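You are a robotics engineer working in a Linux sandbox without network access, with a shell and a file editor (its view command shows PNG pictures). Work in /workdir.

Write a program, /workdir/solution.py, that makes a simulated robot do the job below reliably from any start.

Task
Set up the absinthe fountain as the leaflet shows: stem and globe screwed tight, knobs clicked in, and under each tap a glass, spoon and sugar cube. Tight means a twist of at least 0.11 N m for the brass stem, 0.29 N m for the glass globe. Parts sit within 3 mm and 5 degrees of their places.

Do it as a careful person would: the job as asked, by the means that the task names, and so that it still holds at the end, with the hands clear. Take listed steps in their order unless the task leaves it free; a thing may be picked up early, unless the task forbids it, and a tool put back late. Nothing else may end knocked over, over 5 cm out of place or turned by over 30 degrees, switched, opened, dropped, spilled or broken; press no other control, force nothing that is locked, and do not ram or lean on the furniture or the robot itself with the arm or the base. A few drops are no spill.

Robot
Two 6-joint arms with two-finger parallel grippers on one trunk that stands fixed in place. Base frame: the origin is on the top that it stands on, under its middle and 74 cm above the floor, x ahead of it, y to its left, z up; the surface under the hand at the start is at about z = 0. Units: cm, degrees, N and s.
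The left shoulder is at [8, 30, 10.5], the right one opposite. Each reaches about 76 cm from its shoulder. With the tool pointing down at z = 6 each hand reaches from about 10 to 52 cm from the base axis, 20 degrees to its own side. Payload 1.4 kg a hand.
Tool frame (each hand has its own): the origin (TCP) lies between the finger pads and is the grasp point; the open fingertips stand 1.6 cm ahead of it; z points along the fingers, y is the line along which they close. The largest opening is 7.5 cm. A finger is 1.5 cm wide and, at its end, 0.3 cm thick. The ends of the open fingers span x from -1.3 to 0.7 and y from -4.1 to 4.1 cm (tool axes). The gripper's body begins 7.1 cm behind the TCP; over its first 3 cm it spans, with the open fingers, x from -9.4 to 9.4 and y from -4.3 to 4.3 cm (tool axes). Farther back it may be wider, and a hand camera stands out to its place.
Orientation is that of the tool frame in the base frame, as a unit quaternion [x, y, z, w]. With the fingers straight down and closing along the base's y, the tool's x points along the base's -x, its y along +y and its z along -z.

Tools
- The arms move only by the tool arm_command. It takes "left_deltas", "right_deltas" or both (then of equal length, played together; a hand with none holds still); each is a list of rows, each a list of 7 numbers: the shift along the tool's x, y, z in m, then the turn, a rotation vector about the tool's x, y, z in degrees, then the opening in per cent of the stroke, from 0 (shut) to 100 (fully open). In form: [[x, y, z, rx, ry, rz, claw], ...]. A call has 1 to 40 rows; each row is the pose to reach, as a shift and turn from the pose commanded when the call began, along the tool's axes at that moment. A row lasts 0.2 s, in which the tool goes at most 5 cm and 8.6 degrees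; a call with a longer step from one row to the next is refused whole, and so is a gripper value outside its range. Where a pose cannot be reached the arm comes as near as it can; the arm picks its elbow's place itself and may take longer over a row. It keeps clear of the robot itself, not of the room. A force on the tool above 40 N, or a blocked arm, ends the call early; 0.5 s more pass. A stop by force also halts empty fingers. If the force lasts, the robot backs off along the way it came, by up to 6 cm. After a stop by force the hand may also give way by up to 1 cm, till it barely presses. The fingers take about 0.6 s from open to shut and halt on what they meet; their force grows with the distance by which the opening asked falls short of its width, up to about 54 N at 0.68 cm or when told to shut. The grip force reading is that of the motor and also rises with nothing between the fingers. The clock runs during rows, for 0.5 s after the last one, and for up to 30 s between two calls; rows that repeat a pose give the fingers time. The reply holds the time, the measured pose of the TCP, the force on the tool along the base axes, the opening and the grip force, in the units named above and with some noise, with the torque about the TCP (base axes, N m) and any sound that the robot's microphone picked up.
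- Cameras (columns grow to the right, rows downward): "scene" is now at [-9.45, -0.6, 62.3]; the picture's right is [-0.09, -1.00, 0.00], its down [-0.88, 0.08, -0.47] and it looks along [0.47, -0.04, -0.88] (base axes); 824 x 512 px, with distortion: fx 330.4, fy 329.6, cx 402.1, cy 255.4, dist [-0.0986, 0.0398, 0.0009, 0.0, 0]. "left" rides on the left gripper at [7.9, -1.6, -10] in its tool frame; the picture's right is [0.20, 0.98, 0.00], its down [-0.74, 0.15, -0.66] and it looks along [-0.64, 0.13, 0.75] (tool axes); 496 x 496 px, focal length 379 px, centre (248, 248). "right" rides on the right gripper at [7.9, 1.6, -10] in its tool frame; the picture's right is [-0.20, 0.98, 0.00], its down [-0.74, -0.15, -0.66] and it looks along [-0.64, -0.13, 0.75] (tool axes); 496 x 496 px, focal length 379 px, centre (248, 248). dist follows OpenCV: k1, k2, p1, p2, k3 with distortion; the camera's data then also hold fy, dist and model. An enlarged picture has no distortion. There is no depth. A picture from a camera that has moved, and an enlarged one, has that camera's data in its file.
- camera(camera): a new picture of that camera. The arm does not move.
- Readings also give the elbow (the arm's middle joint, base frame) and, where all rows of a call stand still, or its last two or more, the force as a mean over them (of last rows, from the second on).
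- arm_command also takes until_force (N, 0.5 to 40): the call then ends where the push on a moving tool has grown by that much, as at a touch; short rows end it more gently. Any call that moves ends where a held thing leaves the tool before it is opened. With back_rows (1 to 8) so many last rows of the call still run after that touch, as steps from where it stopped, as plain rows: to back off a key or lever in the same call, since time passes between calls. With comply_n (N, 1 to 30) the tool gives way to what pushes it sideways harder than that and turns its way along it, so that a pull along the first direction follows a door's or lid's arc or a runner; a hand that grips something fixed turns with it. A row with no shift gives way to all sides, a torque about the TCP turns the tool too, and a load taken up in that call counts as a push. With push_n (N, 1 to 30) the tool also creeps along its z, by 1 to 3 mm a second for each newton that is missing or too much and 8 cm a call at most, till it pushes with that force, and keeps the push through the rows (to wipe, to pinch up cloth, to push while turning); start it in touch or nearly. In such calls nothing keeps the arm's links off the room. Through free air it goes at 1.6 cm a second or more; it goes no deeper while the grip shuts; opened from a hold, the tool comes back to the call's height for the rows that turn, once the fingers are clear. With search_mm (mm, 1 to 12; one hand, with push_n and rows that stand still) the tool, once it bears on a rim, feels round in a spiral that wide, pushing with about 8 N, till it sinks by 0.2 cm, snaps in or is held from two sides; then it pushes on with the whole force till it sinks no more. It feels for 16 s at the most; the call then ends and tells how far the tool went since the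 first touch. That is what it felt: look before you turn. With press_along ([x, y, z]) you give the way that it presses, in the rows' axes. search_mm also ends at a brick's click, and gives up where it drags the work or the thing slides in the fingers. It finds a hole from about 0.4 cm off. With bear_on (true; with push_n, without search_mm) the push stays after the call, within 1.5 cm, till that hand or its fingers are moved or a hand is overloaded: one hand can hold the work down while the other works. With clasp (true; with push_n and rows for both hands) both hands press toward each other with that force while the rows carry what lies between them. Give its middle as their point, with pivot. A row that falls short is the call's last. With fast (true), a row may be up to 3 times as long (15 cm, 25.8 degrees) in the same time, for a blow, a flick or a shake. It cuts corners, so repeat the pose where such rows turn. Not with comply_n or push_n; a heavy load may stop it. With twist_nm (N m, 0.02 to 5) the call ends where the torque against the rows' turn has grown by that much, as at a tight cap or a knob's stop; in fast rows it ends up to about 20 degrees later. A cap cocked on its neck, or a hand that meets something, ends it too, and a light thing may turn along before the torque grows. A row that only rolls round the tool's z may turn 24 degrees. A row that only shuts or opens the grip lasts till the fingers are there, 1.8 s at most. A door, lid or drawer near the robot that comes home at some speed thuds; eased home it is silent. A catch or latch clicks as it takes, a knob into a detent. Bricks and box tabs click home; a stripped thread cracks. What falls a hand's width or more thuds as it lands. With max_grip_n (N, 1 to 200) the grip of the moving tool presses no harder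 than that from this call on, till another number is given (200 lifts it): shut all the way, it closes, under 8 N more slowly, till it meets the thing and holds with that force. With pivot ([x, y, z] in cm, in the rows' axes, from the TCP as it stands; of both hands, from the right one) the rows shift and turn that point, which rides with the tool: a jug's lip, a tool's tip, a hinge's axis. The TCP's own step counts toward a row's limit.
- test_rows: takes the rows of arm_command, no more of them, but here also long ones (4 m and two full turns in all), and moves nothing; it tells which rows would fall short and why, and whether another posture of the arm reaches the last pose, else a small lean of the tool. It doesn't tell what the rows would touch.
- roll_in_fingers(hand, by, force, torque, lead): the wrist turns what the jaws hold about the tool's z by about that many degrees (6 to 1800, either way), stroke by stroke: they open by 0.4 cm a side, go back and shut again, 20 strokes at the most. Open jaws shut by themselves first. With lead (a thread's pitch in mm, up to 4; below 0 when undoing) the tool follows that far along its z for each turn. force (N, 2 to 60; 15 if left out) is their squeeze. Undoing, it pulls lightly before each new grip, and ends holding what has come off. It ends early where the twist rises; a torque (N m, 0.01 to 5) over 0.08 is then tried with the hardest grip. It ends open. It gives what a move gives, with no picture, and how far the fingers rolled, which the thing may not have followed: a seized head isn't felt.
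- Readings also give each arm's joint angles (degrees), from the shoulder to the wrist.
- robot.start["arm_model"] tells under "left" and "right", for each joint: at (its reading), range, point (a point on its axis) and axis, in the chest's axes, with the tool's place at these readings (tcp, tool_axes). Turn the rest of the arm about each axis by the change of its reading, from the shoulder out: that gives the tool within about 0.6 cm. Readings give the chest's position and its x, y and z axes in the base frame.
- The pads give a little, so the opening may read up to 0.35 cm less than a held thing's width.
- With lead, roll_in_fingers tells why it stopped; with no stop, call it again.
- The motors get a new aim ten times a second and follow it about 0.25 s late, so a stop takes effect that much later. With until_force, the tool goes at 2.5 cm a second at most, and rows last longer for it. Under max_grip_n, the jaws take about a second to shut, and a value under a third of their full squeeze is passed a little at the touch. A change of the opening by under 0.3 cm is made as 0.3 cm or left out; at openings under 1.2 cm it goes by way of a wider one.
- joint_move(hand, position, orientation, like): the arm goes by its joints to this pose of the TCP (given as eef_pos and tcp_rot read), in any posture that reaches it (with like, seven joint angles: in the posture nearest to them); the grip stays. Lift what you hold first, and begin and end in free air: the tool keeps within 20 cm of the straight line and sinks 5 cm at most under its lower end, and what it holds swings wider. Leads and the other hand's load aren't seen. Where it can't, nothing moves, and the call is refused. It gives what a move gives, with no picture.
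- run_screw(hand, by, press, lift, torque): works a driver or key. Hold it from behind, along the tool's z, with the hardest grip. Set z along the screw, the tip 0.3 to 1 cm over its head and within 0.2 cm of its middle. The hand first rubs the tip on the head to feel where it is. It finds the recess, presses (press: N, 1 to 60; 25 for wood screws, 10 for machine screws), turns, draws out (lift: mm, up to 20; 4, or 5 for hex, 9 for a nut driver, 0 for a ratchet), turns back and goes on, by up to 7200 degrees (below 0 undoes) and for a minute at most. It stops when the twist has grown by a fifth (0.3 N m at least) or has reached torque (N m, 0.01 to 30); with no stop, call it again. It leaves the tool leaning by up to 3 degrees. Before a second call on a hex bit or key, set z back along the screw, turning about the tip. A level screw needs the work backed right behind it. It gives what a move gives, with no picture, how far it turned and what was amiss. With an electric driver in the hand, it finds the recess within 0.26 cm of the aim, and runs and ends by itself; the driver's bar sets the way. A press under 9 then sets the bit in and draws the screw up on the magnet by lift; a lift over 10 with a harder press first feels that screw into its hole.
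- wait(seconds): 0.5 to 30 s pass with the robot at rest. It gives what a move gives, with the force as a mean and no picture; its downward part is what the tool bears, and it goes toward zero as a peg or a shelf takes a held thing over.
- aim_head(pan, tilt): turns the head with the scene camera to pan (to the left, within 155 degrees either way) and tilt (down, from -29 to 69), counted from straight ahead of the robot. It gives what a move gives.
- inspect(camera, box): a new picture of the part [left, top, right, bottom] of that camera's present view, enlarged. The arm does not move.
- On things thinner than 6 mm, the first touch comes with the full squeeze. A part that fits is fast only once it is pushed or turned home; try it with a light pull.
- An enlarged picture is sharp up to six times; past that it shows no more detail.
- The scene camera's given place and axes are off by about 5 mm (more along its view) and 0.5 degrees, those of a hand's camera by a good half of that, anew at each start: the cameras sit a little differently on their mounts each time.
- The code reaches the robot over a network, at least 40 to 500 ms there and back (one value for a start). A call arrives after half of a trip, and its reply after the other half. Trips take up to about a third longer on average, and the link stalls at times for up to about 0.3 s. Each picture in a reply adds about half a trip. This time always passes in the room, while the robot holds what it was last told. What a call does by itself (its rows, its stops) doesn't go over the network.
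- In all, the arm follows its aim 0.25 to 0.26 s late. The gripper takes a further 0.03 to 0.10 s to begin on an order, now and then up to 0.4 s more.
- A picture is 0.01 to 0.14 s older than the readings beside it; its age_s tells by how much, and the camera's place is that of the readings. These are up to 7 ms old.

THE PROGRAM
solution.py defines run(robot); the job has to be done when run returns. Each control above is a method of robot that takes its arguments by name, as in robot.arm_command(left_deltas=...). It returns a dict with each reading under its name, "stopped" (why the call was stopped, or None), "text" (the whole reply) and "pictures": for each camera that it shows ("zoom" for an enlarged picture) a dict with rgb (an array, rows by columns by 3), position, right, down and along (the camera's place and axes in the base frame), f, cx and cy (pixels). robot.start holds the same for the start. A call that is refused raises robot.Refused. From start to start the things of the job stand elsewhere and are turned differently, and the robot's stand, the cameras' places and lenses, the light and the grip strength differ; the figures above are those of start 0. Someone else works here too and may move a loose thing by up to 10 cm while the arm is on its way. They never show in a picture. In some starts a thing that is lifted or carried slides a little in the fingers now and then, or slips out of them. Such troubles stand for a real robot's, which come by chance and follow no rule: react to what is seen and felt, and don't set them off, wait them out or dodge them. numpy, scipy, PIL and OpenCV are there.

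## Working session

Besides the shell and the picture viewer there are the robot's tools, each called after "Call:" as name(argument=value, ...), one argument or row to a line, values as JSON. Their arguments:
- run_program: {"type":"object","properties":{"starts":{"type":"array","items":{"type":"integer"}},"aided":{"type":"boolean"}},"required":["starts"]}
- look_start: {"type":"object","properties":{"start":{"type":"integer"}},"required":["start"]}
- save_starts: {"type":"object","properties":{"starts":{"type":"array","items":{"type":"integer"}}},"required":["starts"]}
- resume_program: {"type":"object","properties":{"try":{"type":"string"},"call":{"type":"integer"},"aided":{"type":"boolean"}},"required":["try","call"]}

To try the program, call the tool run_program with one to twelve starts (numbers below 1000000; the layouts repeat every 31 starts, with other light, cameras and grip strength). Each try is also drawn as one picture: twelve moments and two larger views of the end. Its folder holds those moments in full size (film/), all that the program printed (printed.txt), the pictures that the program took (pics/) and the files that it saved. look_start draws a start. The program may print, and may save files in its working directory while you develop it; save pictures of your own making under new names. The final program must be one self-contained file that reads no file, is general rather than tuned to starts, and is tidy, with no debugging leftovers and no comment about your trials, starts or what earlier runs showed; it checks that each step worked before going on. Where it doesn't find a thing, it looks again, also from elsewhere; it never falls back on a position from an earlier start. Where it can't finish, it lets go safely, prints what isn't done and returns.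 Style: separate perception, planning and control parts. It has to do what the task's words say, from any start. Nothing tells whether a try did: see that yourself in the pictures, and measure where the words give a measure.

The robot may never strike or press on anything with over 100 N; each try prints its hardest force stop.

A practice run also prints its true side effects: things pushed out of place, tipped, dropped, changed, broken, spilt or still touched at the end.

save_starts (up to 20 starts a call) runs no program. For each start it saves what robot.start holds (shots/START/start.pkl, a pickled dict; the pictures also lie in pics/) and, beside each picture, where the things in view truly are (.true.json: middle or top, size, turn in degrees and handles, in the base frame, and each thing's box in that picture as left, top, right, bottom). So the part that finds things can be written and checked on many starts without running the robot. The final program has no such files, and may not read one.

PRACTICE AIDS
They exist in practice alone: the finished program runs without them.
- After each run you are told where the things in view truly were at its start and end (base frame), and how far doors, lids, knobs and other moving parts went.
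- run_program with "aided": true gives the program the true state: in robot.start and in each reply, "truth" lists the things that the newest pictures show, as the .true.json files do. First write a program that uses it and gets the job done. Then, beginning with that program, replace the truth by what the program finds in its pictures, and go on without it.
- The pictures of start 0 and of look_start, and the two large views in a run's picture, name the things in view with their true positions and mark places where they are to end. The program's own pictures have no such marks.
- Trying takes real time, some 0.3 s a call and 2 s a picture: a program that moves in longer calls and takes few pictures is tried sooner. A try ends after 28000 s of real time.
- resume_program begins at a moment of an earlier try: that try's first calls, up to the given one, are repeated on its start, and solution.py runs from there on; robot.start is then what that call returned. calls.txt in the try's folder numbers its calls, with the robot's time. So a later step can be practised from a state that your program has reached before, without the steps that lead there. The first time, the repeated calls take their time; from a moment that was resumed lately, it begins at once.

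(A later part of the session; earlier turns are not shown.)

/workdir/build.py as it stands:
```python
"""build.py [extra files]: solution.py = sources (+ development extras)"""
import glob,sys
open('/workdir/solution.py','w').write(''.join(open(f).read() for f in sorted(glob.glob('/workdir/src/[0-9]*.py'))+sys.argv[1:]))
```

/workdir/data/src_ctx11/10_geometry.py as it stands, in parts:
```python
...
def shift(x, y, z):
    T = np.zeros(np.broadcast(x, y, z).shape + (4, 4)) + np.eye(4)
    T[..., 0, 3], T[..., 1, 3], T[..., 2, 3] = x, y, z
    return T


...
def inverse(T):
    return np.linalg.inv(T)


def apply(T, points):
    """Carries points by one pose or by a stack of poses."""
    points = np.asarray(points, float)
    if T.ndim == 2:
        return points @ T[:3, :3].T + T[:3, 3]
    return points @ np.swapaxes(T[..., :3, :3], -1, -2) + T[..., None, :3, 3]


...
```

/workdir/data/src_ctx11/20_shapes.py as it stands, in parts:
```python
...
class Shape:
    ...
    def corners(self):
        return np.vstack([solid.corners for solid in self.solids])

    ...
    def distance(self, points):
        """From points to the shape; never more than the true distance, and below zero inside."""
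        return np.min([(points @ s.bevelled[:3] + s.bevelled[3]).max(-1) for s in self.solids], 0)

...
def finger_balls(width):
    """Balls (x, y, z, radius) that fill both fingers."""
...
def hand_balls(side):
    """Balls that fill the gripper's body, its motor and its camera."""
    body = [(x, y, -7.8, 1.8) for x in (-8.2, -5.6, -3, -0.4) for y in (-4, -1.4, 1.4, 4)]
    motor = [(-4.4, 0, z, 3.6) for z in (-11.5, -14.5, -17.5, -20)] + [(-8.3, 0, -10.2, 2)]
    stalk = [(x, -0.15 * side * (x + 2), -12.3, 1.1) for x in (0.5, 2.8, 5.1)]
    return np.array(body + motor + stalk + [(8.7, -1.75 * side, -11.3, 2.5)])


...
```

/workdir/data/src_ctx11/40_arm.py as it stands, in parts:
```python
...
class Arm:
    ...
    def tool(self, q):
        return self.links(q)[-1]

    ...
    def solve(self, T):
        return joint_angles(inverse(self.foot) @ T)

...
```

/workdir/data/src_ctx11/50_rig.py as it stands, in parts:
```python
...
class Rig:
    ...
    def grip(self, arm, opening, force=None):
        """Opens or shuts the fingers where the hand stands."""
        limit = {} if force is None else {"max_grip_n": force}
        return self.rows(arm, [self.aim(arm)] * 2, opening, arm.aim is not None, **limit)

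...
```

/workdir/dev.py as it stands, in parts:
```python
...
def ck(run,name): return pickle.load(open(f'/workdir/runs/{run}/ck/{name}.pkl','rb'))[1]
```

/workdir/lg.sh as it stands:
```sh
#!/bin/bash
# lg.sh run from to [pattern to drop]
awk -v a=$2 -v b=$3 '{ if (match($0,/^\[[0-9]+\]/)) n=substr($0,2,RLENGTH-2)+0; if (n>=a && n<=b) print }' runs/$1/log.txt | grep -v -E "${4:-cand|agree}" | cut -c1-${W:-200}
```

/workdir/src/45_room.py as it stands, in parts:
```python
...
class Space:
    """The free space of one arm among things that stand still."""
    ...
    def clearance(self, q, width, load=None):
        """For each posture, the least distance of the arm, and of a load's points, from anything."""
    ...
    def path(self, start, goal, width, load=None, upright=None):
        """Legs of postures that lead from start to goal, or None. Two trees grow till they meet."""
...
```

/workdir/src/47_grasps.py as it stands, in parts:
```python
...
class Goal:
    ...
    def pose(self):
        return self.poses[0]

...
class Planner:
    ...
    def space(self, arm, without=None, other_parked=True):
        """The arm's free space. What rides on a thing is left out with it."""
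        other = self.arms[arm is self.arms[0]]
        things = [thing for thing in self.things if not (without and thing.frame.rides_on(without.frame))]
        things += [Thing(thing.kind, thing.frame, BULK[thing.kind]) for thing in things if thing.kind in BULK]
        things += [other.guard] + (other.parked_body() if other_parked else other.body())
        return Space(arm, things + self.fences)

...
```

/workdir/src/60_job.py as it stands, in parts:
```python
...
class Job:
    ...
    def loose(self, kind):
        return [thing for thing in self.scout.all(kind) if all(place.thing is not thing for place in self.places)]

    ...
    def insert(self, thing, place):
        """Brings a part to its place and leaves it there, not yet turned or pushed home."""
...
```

View /workdir/t.png

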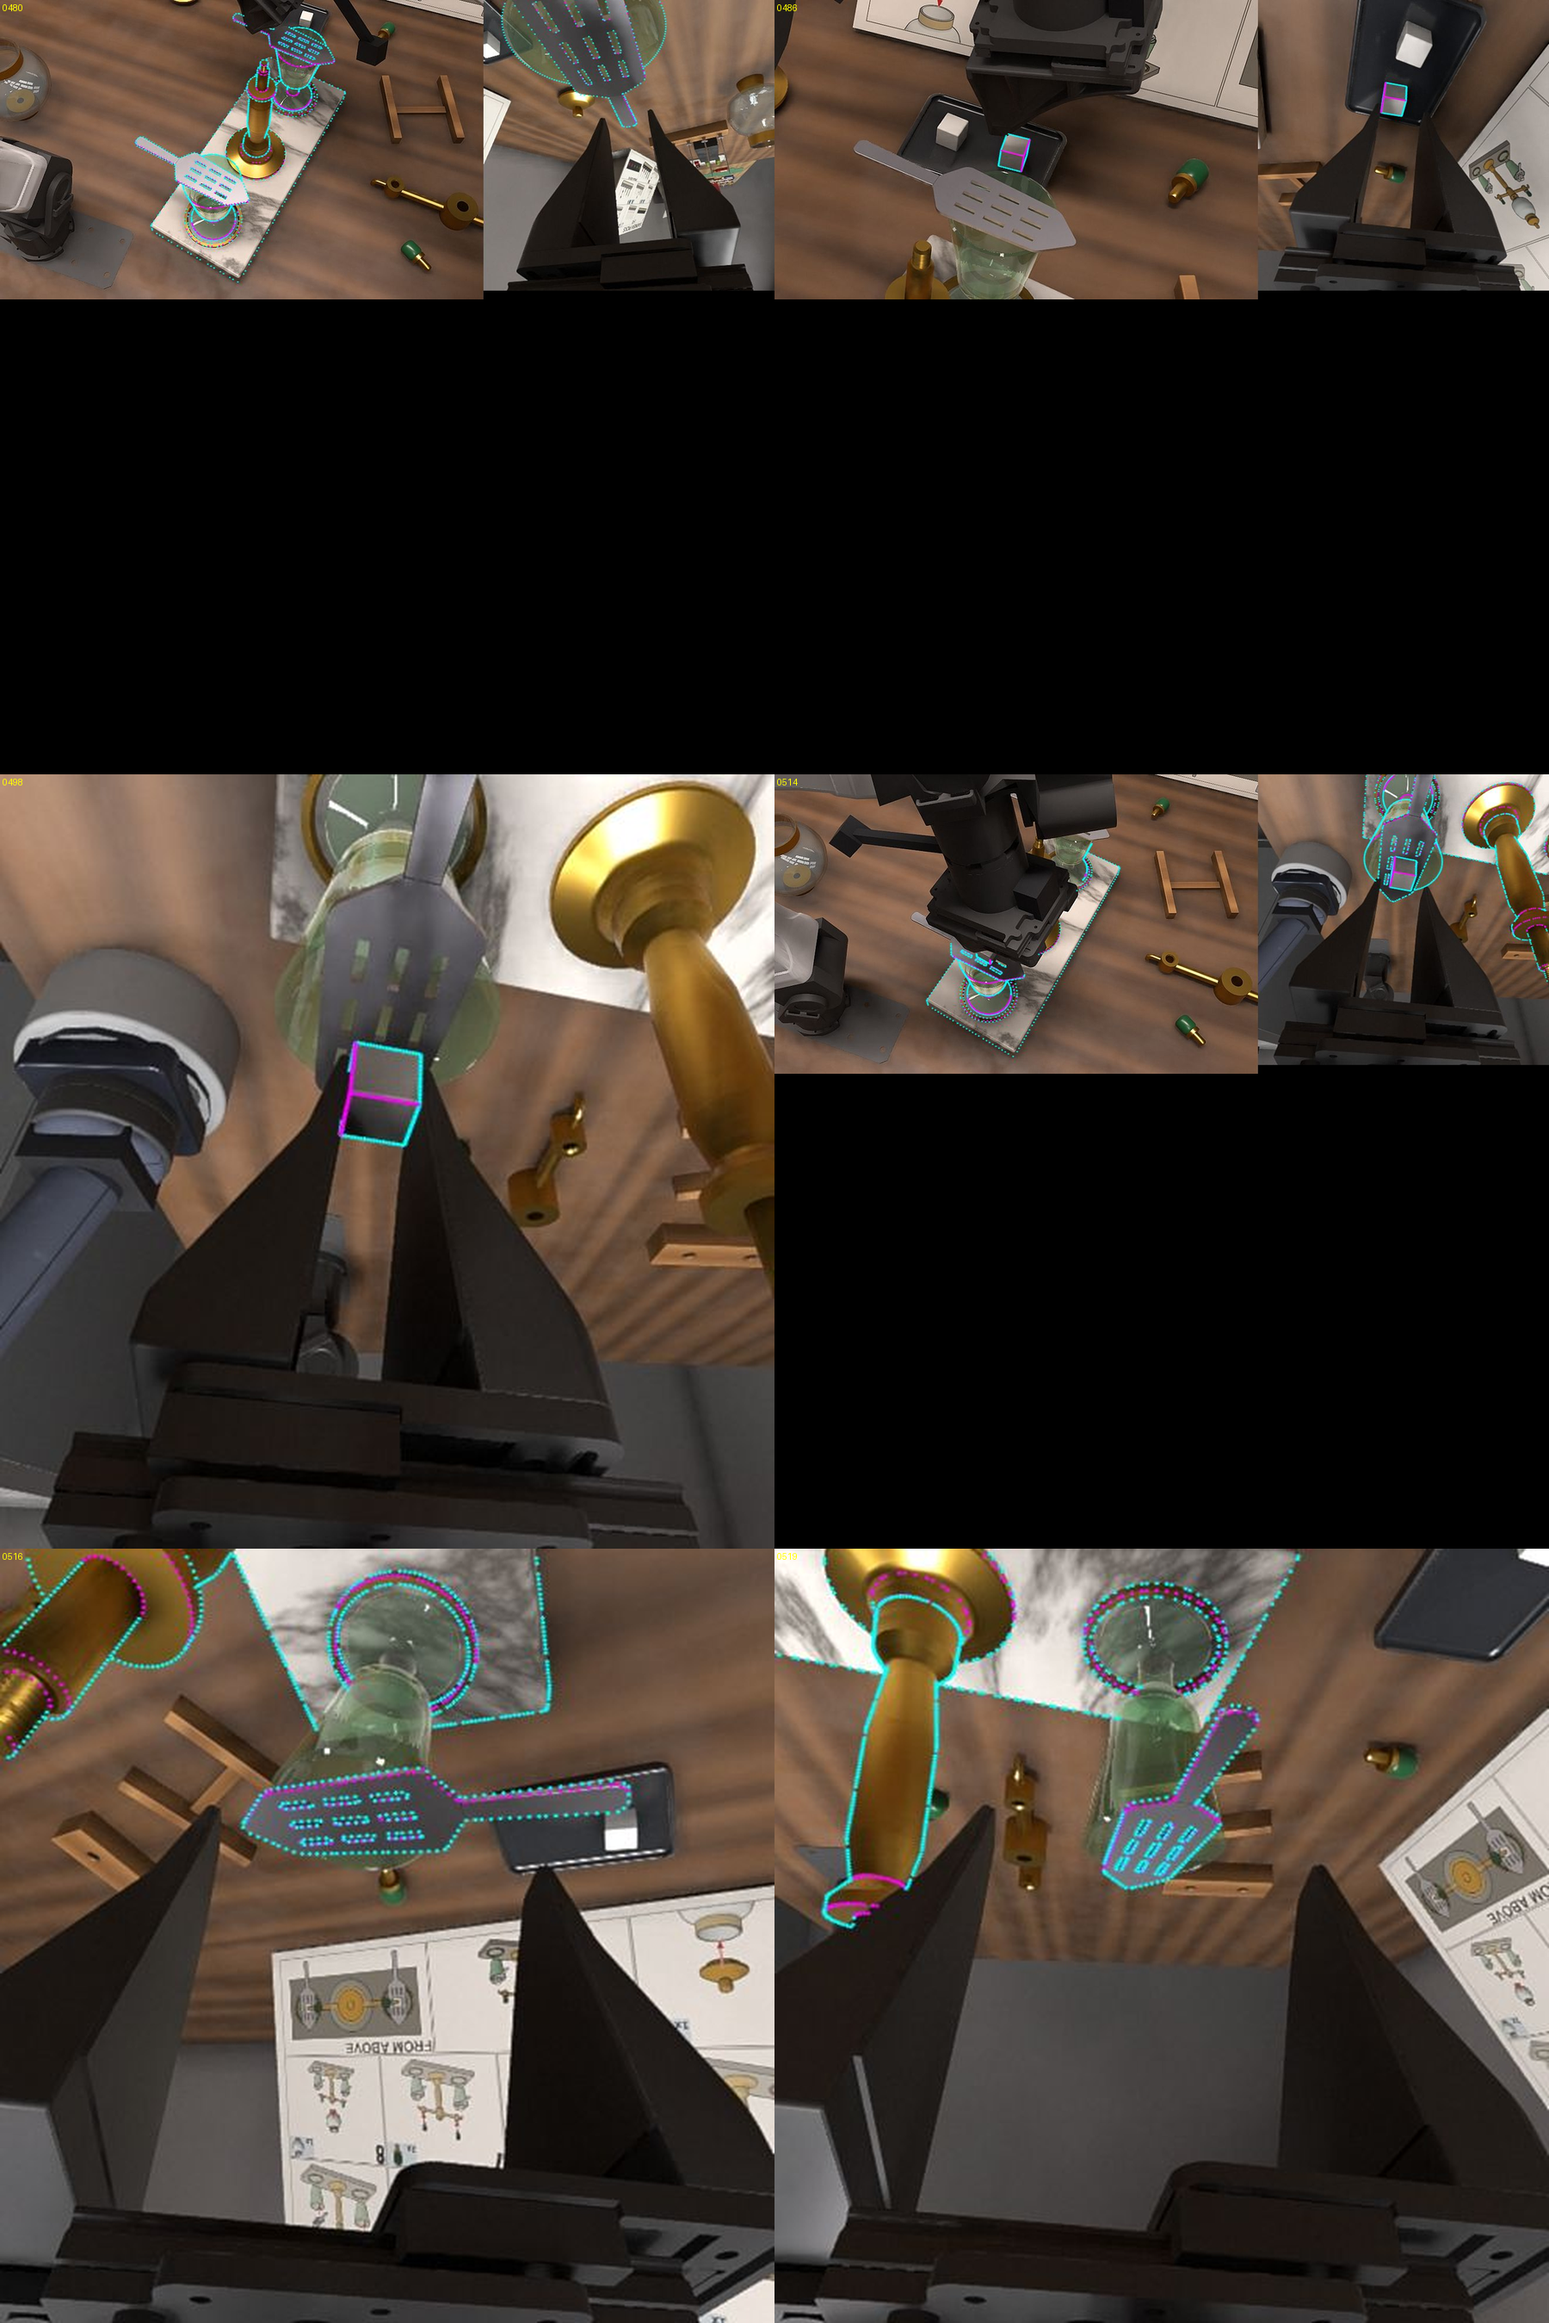

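```bash
cd /workdir; R=runs/056_start25; cat mont.py; python - <<E
import cv2,numpy as np
R='$R'
ims=[cv2.imread(f'{R}/fits/{n}.jpg') for n in ('0524','0531','0534')]
w=max(i.shape[1] for i in ims)
cv2.imwrite('t.png',np.vstack([np.pad(i,((0,0),(0,w-i.shape[1]),(0,0))) for i in ims]))
E
sed -n 520,536p $R/calls.txt | cut -c1-200;  W=220 ./lg.sh 056_start25 520 534 xxx
```

```text
import sys
from PIL import Image, ImageDraw
def mont(files,out,cols=2,w=824):
    ims=[Image.open(f).convert('RGB') if isinstance(f,str) else Image.fromarray(f) for f in files]
    ims=[i.resize((w,int(i.height*w/i.width)),Image.LANCZOS) if i.width!=w else i for i in ims]
    h=max(i.height for i in ims); rows=(len(ims)+cols-1)//cols
    M=Image.new('RGB',(cols*w,rows*h))
    for k,i in enumerate(ims):
        M.paste(i,((k%cols)*w,(k//cols)*h))
        ImageDraw.Draw(M).text(((k%cols)*w+3,(k//cols)*h+3),files[k].split('/')[-1][:-4] if isinstance(files[k],str) else str(k),fill=(255,255,0))
    M.save(out)
if __name__=='__main__':
    mont(sys.argv[4:],sys.argv[1],int(sys.argv[2]),int(sys.argv[3]))
520 1030.5 s inspect
521 1032.0 s inspect
522 1039.8 s arm_command
523 1040.0 s inspect
524 1040.4 s camera
525 1042.4 s arm_command
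526 1044.1 s arm_command
527 1046.5 s arm_command
528 1048.2 s arm_command
529 1049.3 s arm_command
530 1049.5 s inspect
531 1049.8 s camera
532 1055.3 s arm_command
533 1055.6 s inspect
534 1055.9 s camera
535 1058.6 s arm_command
536 1059.7 s arm_command
[520]    fit 0.8s base 0.79/0.80 mv 0.00,0.0; stem 0.73/0.00 mv 0.01,0.0; glass 0.00/0.00 mv 0.01,0.0; spoon 0.73/0.73 mv 0.01,0.0; spoon 0.00/0.00 mv 0.01,0.0; cube 0.00/0.00 mv 0.01,0.0; glass 0.72/0.67 mv 0.25,0.0;
[520]       agree glass 0.71 seen 1.70
[520]       agree glass 0.71 seen 1.70
[520]     revise glass 0.71 seen 1.70 MOVED 0.00,0.0 
[520]   -> True [0.05 0.15] None
[520]
        REVIEW
        stem [-0.02 -0.02  0.04]0.1
        glass [-0.05 -0.   -0.  ]0.1
        glass [-0.09  0.01 -0.  ]0.1
        spoon [-0.03  0.08  0.01]0.8
        spoon [-0.    0.01  0.02]0.4
        cube [-0.15  0.01  0.  ]0.4
[520] == PLACE cube cpu 228
[521] park right
[521] take cube[46.9 14.7  1.2] left tilt 15 at [0.3 0.  2.4]
[521] reach cube[46.9 14.7  1.2] left tilt 15 at [0.3 0.  2.4] 
[524]    fit 0.2s cube 0.76/0.67 mv 0.03,0.4; tool [-0.07  0.02  0.05  0.11 -0.   -0.01]
[527]    width 1.55
[531]    fit 0.1s cube 0.63 mv 0.18,0.5;
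[531]    fit 0.1s cube 0.72/0.63 mv 0.11,0.4; tool [-0.08  0.02 -0.04  0.1  -0.01 -0.02]
[531]       agree cube 0.69 seen 1.67
[531]       agree cube 0.69 seen 1.67
[531]     revise cube 0.69 seen 1.67   w 1.55
[531] carry left goal[32.3  8.4 12.4]
[532] line_up left goal[32.3  8.4 12.4] 0.70 
[534]    fit 0.1s cube 0.68 mv 0.05,0.3;
[534]    fit 0.6s base 0.61/0.79 mv 0.00,0.1; stem 0.70/0.70 mv 0.01,0.1; spoon 0.00/0.00 mv 0.03,0.1; cube 0.73/0.66 mv 0.25,0.2; tool [-0.27 -0.02 -0.02 -0.05 -0.08 -0.2 ]
[534]       agree base 0.76 seen 0.57
[534]       agree cube 0.70 seen 1.56
[534]       agree cube 0.70 seen 1.55
[534]     revise cube 0.70 seen 1.56   w 1.55
```

View /workdir/t.png

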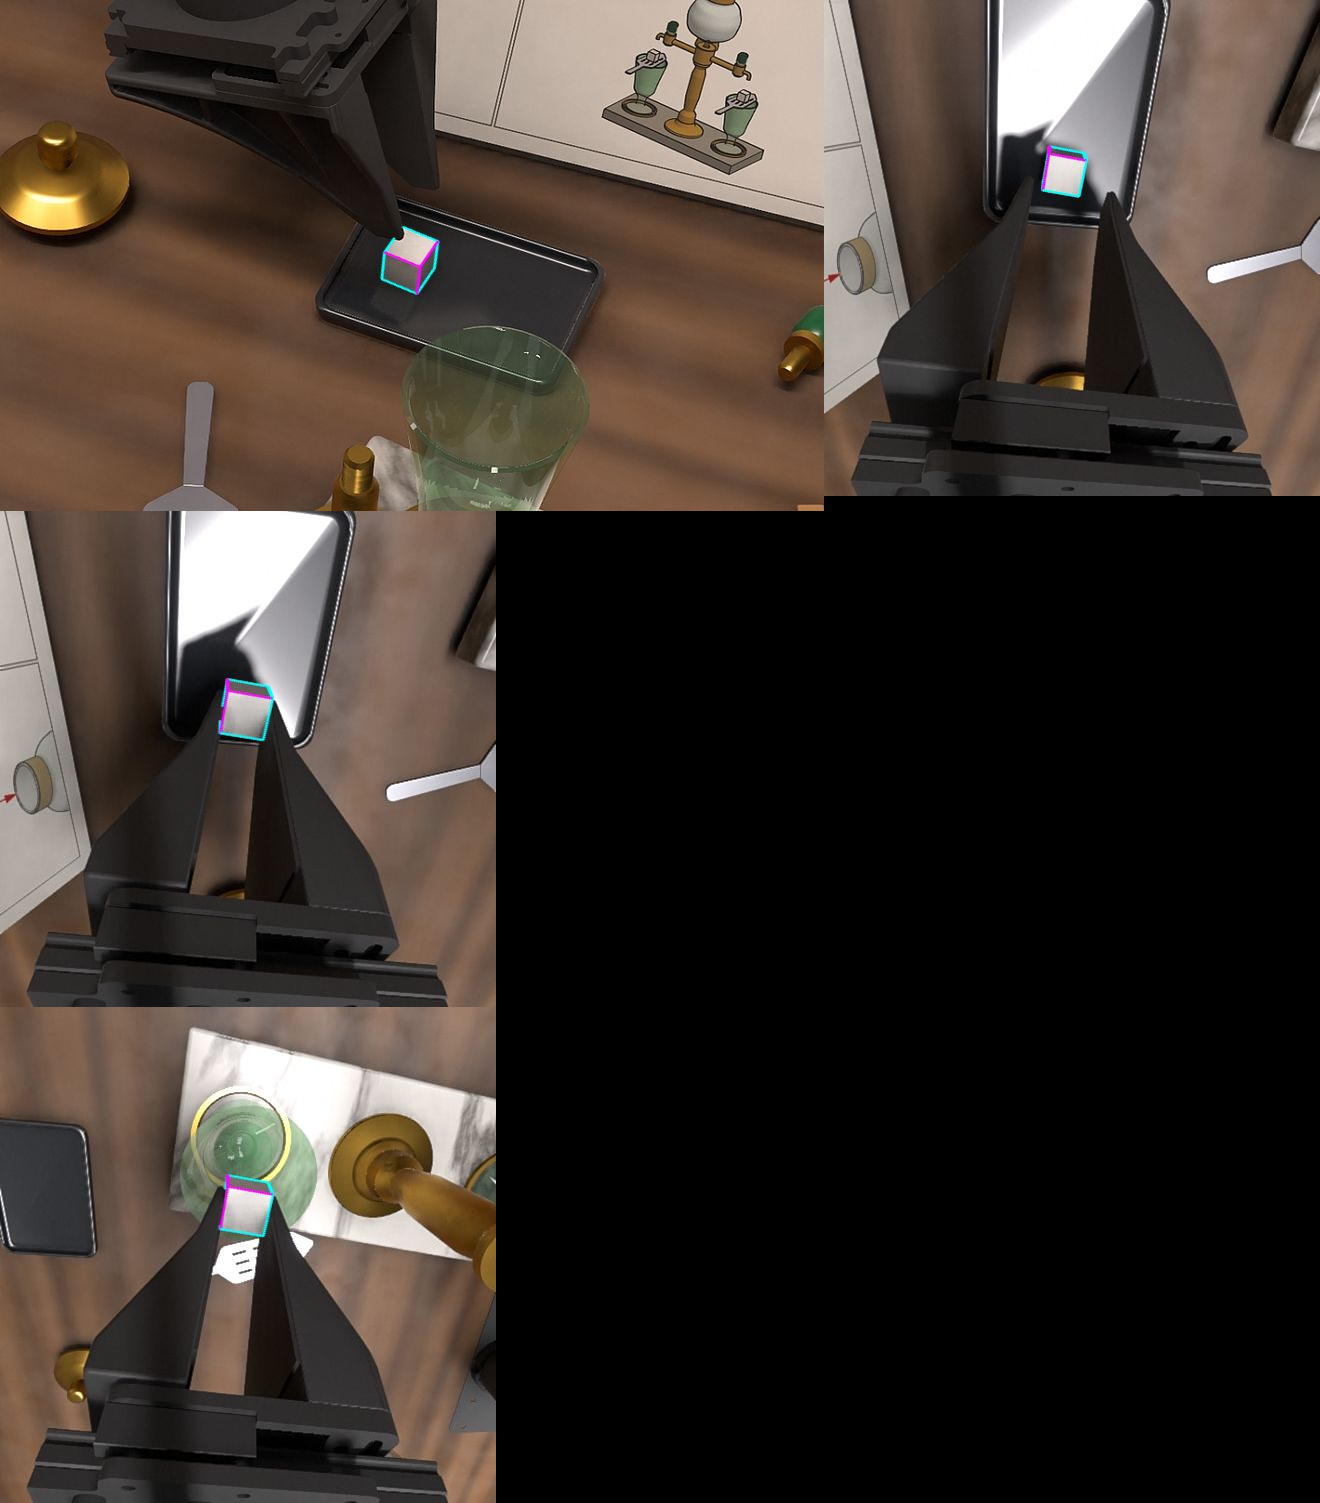

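```bash
cd /workdir; python build.py exp/hj.py; cat exp/dev.py | head -40; cat > exp/k25.py <<'E'
import sys; sys.path.insert(0,'/workdir/exp')
from world import *
J=ck('056_start25','0520'); 
J=J[1] if isinstance(J,tuple) else J
arm=J.rig.arms[0]; print(arm.q.round(1), arm.width, arm.opening)
place=[p for p in J.places if p.kind=='cube' and not p.thing][0]
thing=J.loose('cube')[0]
route=J.planner.route(thing,place.goal(J.base)); a,grip,grasp=route.hold
goal=arm.solve(thing.pose@grasp@shift(0,0,-grip.back)); print(goal.round(1),grip.opening)
sp=J.planner.space(arm,None,False)
legs=sp.path(arm.q,goal,max(arm.width,grip.opening))
spoon=[p.thing for p in J.places if p.kind=='spoon']
print([t.middle for t in spoon])
for leg in legs:
    print('leg')
    for q in leg[::2]:
        print(q.round(0),arm.tool(q)[:3,3].round(1),'all %.1f'%sp.clearance(q,7.5)[0],['%.1f'%Space(arm,[s]).clearance(q,7.5)[0] for s in spoon])
E
./py exp/k25.py
```

```text
[-16.   -6.3  98.5  75.4  29.7  76.8] 7.49 7.5
[ -7.9  37.1  76.   67.2  15.  -88.7] 2.7
[array([32.79, 10.69, 12.27]), array([13.52, 14.35, 12.3 ])]
leg
[-16.  -6.  99.  75.  30.  77.] [31.7 17.9 18.2] all 3.5 ['3.5', '3.5']
[-16.  -5.  98.  76.  29.  71.] [31.6 18.1 17.9] all 3.5 ['3.5', '3.5']
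[-15.  -4.  97.  76.  29.  65.] [31.5 18.2 17.6] all 3.5 ['3.5', '3.5']
[-15.  -3.  97.  76.  29.  59.] [31.5 18.2 17.4] all 3.5 ['3.5', '3.5']
[-15.  -1.  96.  76.  29.  53.] [31.4 18.3 17.2] all 3.3 ['3.3', '3.5']
[-15.  -0.  95.  76.  28.  48.] [31.4 18.2 17. ] all 3.1 ['3.1', '3.5']
[-14.   1.  95.  76.  28.  42.] [31.4 18.2 16.8] all 3.0 ['3.0', '3.5']
[-14.   2.  94.  76.  28.  36.] [31.4 18.1 16.7] all 2.9 ['2.9', '3.5']
[-14.   3.  93.  77.  27.  30.] [31.4 18.  16.5] all 2.8 ['2.8', '3.5']
[-13.   5.  93.  77.  27.  24.] [31.5 17.8 16.4] all 2.7 ['2.7', '3.5']
[-13.   6.  92.  77.  27.  18.] [31.6 17.6 16.2] all 2.6 ['2.6', '3.5']
[-13.   7.  91.  77.  26.  12.] [31.7 17.4 16.1] all 2.5 ['2.5', '3.5']
leg
[-13.   7.  91.  77.  26.  12.] [31.7 17.4 16.1] all 2.5 ['2.5', '3.5']
[-13.   8.  91.  77.  26.   8.] [32.3 17.2 15.8] all 2.5 ['2.5', '3.5']
[-12.  10.  90.  76.  25.   3.] [32.8 17.  15.5] all 2.4 ['2.4', '3.5']
[-12.  11.  89.  76.  25.  -2.] [33.4 16.9 15.2] all 2.4 ['2.4', '3.5']
[-12.  13.  88.  75.  24.  -7.] [34.  16.7 14.8] all 2.3 ['2.3', '3.5']
[-12.  14.  88.  75.  24. -12.] [34.6 16.5 14.5] all 2.2 ['2.2', '3.5']
[-11.  16.  87.  74.  23. -16.] [35.2 16.3 14.1] all 1.8 ['1.8', '3.5']
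[-11.  17.  86.  74.  23. -21.] [35.9 16.1 13.7] all 2.0 ['2.0', '3.5']
[-11.  18.  85.  73.  22. -26.] [36.6 15.9 13.2] all 2.1 ['2.1', '3.5']
[-11.  20.  85.  73.  22. -31.] [37.3 15.7 12.8] all 2.1 ['2.1', '3.5']
[-10.  21.  84.  72.  21. -36.] [38.  15.6 12.3] all 2.1 ['2.1', '3.5']
[-10.  23.  83.  72.  20. -41.] [38.8 15.4 11.8] all 2.4 ['2.4', '3.5']
[-10.  24.  83.  71.  20. -45.] [39.6 15.3 11.2] all 2.7 ['2.7', '3.5']
[-10.  26.  82.  71.  19. -50.] [40.4 15.2 10.7] all 3.0 ['3.0', '3.5']
[-10.  27.  81.  71.  19. -55.] [41.2 15.2 10.1] all 3.4 ['3.4', '3.5']
[ -9.  28.  80.  70.  18. -60.] [42.  15.1  9.4] all 3.5 ['3.5', '3.5']
[ -9.  30.  80.  70.  18. -65.] [42.8 15.1  8.8] all 3.5 ['3.5', '3.5']
[ -9.  31.  79.  69.  17. -69.] [43.7 15.2  8.1] all 3.5 ['3.5', '3.5']
[ -9.  33.  78.  69.  17. -74.] [44.5 15.2  7.4] all 3.5 ['3.5', '3.5']
[ -8.  34.  77.  68.  16. -79.] [45.4 15.3  6.7] all 3.5 ['3.5', '3.5']
[ -8.  36.  77.  68.  16. -84.] [46.2 15.5  5.9] all 3.3 ['3.5', '3.5']
[ -8.  37.  76.  67.  15. -89.] [47.  15.6  5.2] all 2.8 ['3.5', '3.5']cat: exp/dev.py: No such file or directory
```

```bash
cd /workdir; grep -n "finger_balls\|hand_balls\|LINKS\|PALM\|GUARD\|lens_mount_shape\|PEDESTAL" src/20_shapes.py; sed -n '/^def fingers_shape/,$p' src/20_shapes.py | head -110
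```

```text
372:def finger_balls(width):
383:def hand_balls(side):
391:PALM = Shape().solid(box_corners((-9.4, 0.9), (-5, 5), (-9, -6.2))).solid(rod((-4.4, 0, -9), (-4.4, 0, -20), 3.2))
394:def lens_mount_shape(side):
400:LINKS = [(1, (0, 0, 0), (0, 0, 26.4), 4.1), (2, (-6, 0, 3), (-6, 0, 24.5), 3.9),
404:GUARD = Shape().solid(rounded_box((-7, 5), (-11.2, 11.2), (-13, -3.5), 1)).solid(rod((0, 0, -5), (0, 0, 5), 6, sides=16))
405:PEDESTAL = Shape().solid(rod((0, 0, -10.5), (0, 0, 4), 5.5)).solid(box_corners((-6, 6), (-10, 10), (-10.5, -9)))
def fingers_shape(width):
    shape = Shape(0.1)
    for side in (1, -1):
        shape.loft([[(x, side * (width / 2 + y), z) for x, y in ((a, c), (a, d), (b, d), (b, c))][::side]
                    for z, a, b, c, d in FINGER[1:]], "dark")
    return shape


@functools.cache
def finger_balls(width):
    """Balls (x, y, z, radius) that fill both fingers."""
    balls = []
    for z in (1.45, 1.0, 0.5, -0.1, -0.9, -1.8, -2.9, -4.1, -5.2, -6.3):
        front, back, inner, outer = (np.interp(z, FINGER[:, 0], FINGER[:, i]) for i in range(1, 5))
        radius = (outer - inner) / 2
        for x in np.linspace(front - radius, back + radius, int((front - back) / (3.2 * radius)) + 1):
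            balls += [(x, side * (width / 2 + inner + radius), z, radius) for side in (1, -1)]
    return np.array(balls)


def hand_balls(side):
    """Balls that fill the gripper's body, its motor and its camera."""
    body = [(x, y, -7.8, 1.8) for x in (-8.2, -5.6, -3, -0.4) for y in (-4, -1.4, 1.4, 4)]
    motor = [(-4.4, 0, z, 3.6) for z in (-11.5, -14.5, -17.5, -20)] + [(-8.3, 0, -10.2, 2)]
    stalk = [(x, -0.15 * side * (x + 2), -12.3, 1.1) for x in (0.5, 2.8, 5.1)]
    return np.array(body + motor + stalk + [(8.7, -1.75 * side, -11.3, 2.5)])


PALM = Shape().solid(box_corners((-9.4, 0.9), (-5, 5), (-9, -6.2))).solid(rod((-4.4, 0, -9), (-4.4, 0, -20), 3.2))


def lens_mount_shape(side):
    shape = Shape().solid(rod((-1.6, 0, -12.5), (7, -1.5 * side, -12), 0.7))
    return shape.solid(rod((8.7, -1.75 * side, -13.2), (8.7, -1.75 * side, -9.8), 2))


# The links of an arm as rods in their own frames: link, one end, the other end, radius.
LINKS = [(1, (0, 0, 0), (0, 0, 26.4), 4.1), (2, (-6, 0, 3), (-6, 0, 24.5), 3.9),
         (2, (0, -1.7, 0), (0, 1.7, 0), 4.4), (2, (-6, -1.7, 1.5), (-6, 1.7, 1.5), 4.2),
         (3, (0, 0, 0), (0, 0, 7.4), 4.3), (3, (-4.5, 0, 6.6), (-8, 0, 7), 4.1)]
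# The robot keeps its hands out of this space round an arm's foot.
GUARD = Shape().solid(rounded_box((-7, 5), (-11.2, 11.2), (-13, -3.5), 1)).solid(rod((0, 0, -5), (0, 0, 5), 6, sides=16))
PEDESTAL = Shape().solid(rod((0, 0, -10.5), (0, 0, 4), 5.5)).solid(box_corners((-6, 6), (-10, 10), (-10.5, -9)))
```

```bash
cd /workdir; ls runs/056_start25; cat >> exp/k25.py <<'E'
print('nearest balls')
balls=np.vstack([finger_balls(7.5),hand_balls(1)])
s=spoon[0]
for leg in legs:
  for q in leg[::2]:
    for w in (7.5,2.7):
        balls=np.vstack([finger_balls(w),hand_balls(1)])
        P=apply(arm.tool(q),balls[:,:3]); d=s.shape.distance(apply(inverse(s.pose),P))-balls[:,3]; i=d.argmin()
        print(w,'%.1f'%d[i],balls[i].round(1),P[i].round(1),end=' | ')
    print()
print(s.corners().round(1))
E
./py exp/k25.py | sed -n '/nearest/,$p'; sed -n '/^FINGER/,/^$/p' src/20_shapes.py
```

```text
calls.txt
ck
film
film.png
fits
log.txt
pics
printed.txt
solution.py
nearest balls
7.5 4.5 [0.6 3.9 1.4 0.1] [35.7 17.4 17. ] | 2.7 4.3 [0.6 1.5 1.4 0.1] [33.3 17.5 16.8] | 
7.5 4.0 [0.6 3.9 1.4 0.1] [35.6 17.9 16.5] | 2.7 3.9 [0.6 1.5 1.4 0.1] [33.2 17.8 16.4] | 
7.5 3.5 [0.6 3.9 1.4 0.1] [35.4 18.3 16. ] | 2.7 3.5 [0.6 1.5 1.4 0.1] [33.  18.1 16.1] | 
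7.5 3.3 [0.1 3.9 1.4 0.1] [35.3 18.4 15.7] | 2.7 3.2 [0.6 1.5 1.4 0.1] [32.9 18.3 15.7] | 
7.5 3.1 [-0.3  3.9  1.4  0.1] [35.2 18.4 15.5] | 2.7 3.0 [0.6 1.5 1.4 0.1] [32.7 18.4 15.4] | 
7.5 3.1 [-0.3  3.9  1.4  0.1] [35.1 18.8 15.1] | 2.7 2.9 [0.1 1.5 1.4 0.1] [32.7 18.2 15.4] | 
7.5 3.0 [-0.3  3.9  1.4  0.1] [34.9 19.1 14.7] | 2.7 2.7 [0.1 1.5 1.4 0.1] [32.6 18.3 15.1] | 
7.5 2.9 [-0.3  3.9  1.4  0.1] [34.6 19.3 14.4] | 2.7 2.6 [-0.3  1.5  1.4  0.1] [32.8 18.  15.1] | 
7.5 2.7 [-0.3  3.9  1.4  0.1] [34.4 19.5 14. ] | 2.7 2.4 [-0.3  1.5  1.4  0.1] [32.7 18.  14.8] | 
7.5 2.6 [-0.3  3.9  1.4  0.1] [34.2 19.6 13.7] | 2.7 2.2 [-0.3  1.5  1.4  0.1] [32.7 18.  14.6] | 
7.5 2.4 [-0.3  3.9  1.4  0.1] [33.9 19.7 13.5] | 2.7 2.1 [-0.3  1.5  1.4  0.1] [32.6 17.9 14.4] | 
7.5 2.4 [-0.3  3.9  1.4  0.1] [33.7 19.7 13.3] | 2.7 1.9 [-0.3  1.5  1.4  0.1] [32.7 17.8 14.3] | 
7.5 2.4 [-0.3  3.9  1.4  0.1] [33.7 19.7 13.3] | 2.7 1.9 [-0.3  1.5  1.4  0.1] [32.7 17.8 14.3] | 
7.5 2.4 [-0.3  3.9  1.4  0.1] [33.9 19.7 12.9] | 2.7 1.5 [-0.3  1.5  1.4  0.1] [33.1 17.7 13.9] | 
7.5 2.4 [-0.3  3.9  1.4  0.1] [34.1 19.7 12.6] | 2.7 1.1 [-0.3  1.5  1.4  0.1] [33.5 17.6 13.6] | 
7.5 2.4 [0.6 3.9 1.4 0.1] [33.5 19.8 12.2] | 2.7 0.8 [-0.3  1.5  1.4  0.1] [33.9 17.5 13.3] | 
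7.5 2.3 [0.6 3.9 1.4 0.1] [33.7 19.6 11.9] | 2.7 0.4 [0.1 1.5 1.4 0.1] [33.9 17.4 12.9] | 
7.5 2.1 [0.6 3.9 1.4 0.1] [34.  19.4 11.6] | 2.7 0.1 [0.6 1.5 1.4 0.1] [34.  17.2 12.5] | 
7.5 1.8 [ 0.6 -3.9  1.4  0.1] [34.9 12.1 14.3] | 2.7 -0.1 [0.6 1.5 1.4 0.1] [34.5 17.  12.2] | 
7.5 2.0 [0.6 3.9 1.  0.2] [34.6 19.2 11.3] | 2.7 0.4 [0.6 1.5 1.  0.2] [35.  17.  12.2] | 
7.5 2.0 [0.5 4.  0.5 0.2] [35.  19.1 11.4] | 2.7 0.8 [0.6 1.5 1.  0.2] [35.6 16.7 11.8] | 
7.5 2.0 [0.5 4.  0.5 0.2] [35.4 18.9 11. ] | 2.7 1.4 [0.5 1.6 0.5 0.2] [36.2 16.7 11.9] | 
7.5 2.1 [ 0.5  4.  -0.1  0.3] [35.9 18.8 11.2] | 2.7 2.0 [ 0.5  1.6 -0.1  0.3] [36.9 16.8 11.9] | 
7.5 2.4 [ 0.5  4.1 -0.9  0.3] [36.3 18.9 11.5] | 2.7 2.6 [ 0.5  1.7 -0.9  0.3] [37.6 16.9 12.2] | 
7.5 2.7 [ 0.5  4.1 -0.9  0.3] [36.8 18.6 11.1] | 2.7 3.1 [ 0.4  1.9 -1.8  0.4] [38.2 17.2 12.5] | 
7.5 3.0 [ 0.4  4.3 -1.8  0.4] [37.4 18.7 11.4] | 2.7 3.8 [ 0.2  2.2 -2.9  0.6] [38.9 17.7 12.9] | 
7.5 3.4 [ 0.4  4.3 -1.8  0.4] [37.9 18.4 11. ] | 2.7 4.3 [ 0.2  2.2 -2.9  0.6] [39.6 17.4 12.4] | 
7.5 3.8 [ 0.2  4.6 -2.9  0.6] [38.5 18.7 11.4] | 2.7 4.9 [-0.   2.5 -4.1  0.8] [40.2 17.9 12.9] | 
7.5 4.2 [ 0.2  4.6 -2.9  0.6] [39.1 18.4 10.9] | 2.7 5.2 [-0.4  4.  -7.8  1.8] [40.  20.  15.5] | 
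7.5 4.6 [-0.2  5.1 -5.2  1. ] [39.4 19.3 12.4] | 2.7 5.2 [-0.4  4.  -7.8  1.8] [40.6 19.7 15. ] | 
7.5 5.0 [-0.2  5.1 -5.2  1. ] [40.1 18.9 11.9] | 2.7 5.5 [-0.4  4.  -7.8  1.8] [41.3 19.4 14.4] | 
7.5 5.4 [-0.3  5.4 -6.3  1. ] [40.6 19.  12.4] | 2.7 6.0 [-0.4  4.  -7.8  1.8] [42.  19.1 13.9] | 
7.5 5.9 [-0.3  5.4 -6.3  1. ] [41.3 18.7 11.8] | 2.7 6.5 [-0.4  4.  -7.8  1.8] [42.7 18.9 13.2] | 
7.5 6.4 [-0.3  5.4 -6.3  1. ] [42.  18.4 11.2] | 2.7 7.1 [-0.4  4.  -7.8  1.8] [43.4 18.7 12.6] | 
[[33.8 17.2 12.2]
 [33.8 17.2 12.4]
 [33.5 16.9 12.2]
 [33.5 16.9 12.4]
 [32.7 12.4 12.2]
 [32.7 12.4 12.4]
 [33.5 12.2 12.2]
 [33.5 12.2 12.4]
 [34.5 16.7 12.2]
 [34.5 16.7 12.4]
 [34.4 17.  12.2]
 [34.4 17.  12.4]
 [32.7 12.4 12.2]
 [32.7 12.4 12.4]
 [31.3 11.7 12.2]
 [31.3 11.7 12.4]
 [31.1 11.4 12.2]
 [31.1 11.4 12.4]
 [30.4  6.3 12.2]
 [30.4  6.3 12.4]
 [30.5  5.9 12.2]
 [30.5  5.9 12.4]
 [31.4  4.3 12.2]
 [31.4  4.3 12.4]
 [31.7  4.2 12.2]
 [31.7  4.2 12.4]
 [33.1  5.3 12.2]
 [33.1  5.3 12.4]
 [33.3  5.7 12.2]
 [33.3  5.7 12.4]
 [34.6 10.7 12.2]
 [34.6 10.7 12.4]
 [34.6 11.1 12.2]
 [34.6 11.1 12.4]
 [33.5 12.2 12.2]
 [33.5 12.2 12.4]]
FINGER = np.array([[-6.5, 0.78, -9.4, 0.6, 2.7], [-5, 0.78, -6.7, 0.42, 2.3], [-3, 0.79, -4.41, 0.19, 1.47],
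                   [-1.5, 0.8, -3.08, 0.1, 0.8], [0, 0.76, -1.72, 0.01, 0.53], [1, 0.76, -0.85, 0, 0.34],
                   [1.6, 0.7, -0.35, 0.01, 0.28]])
OPENING = 7.5
```

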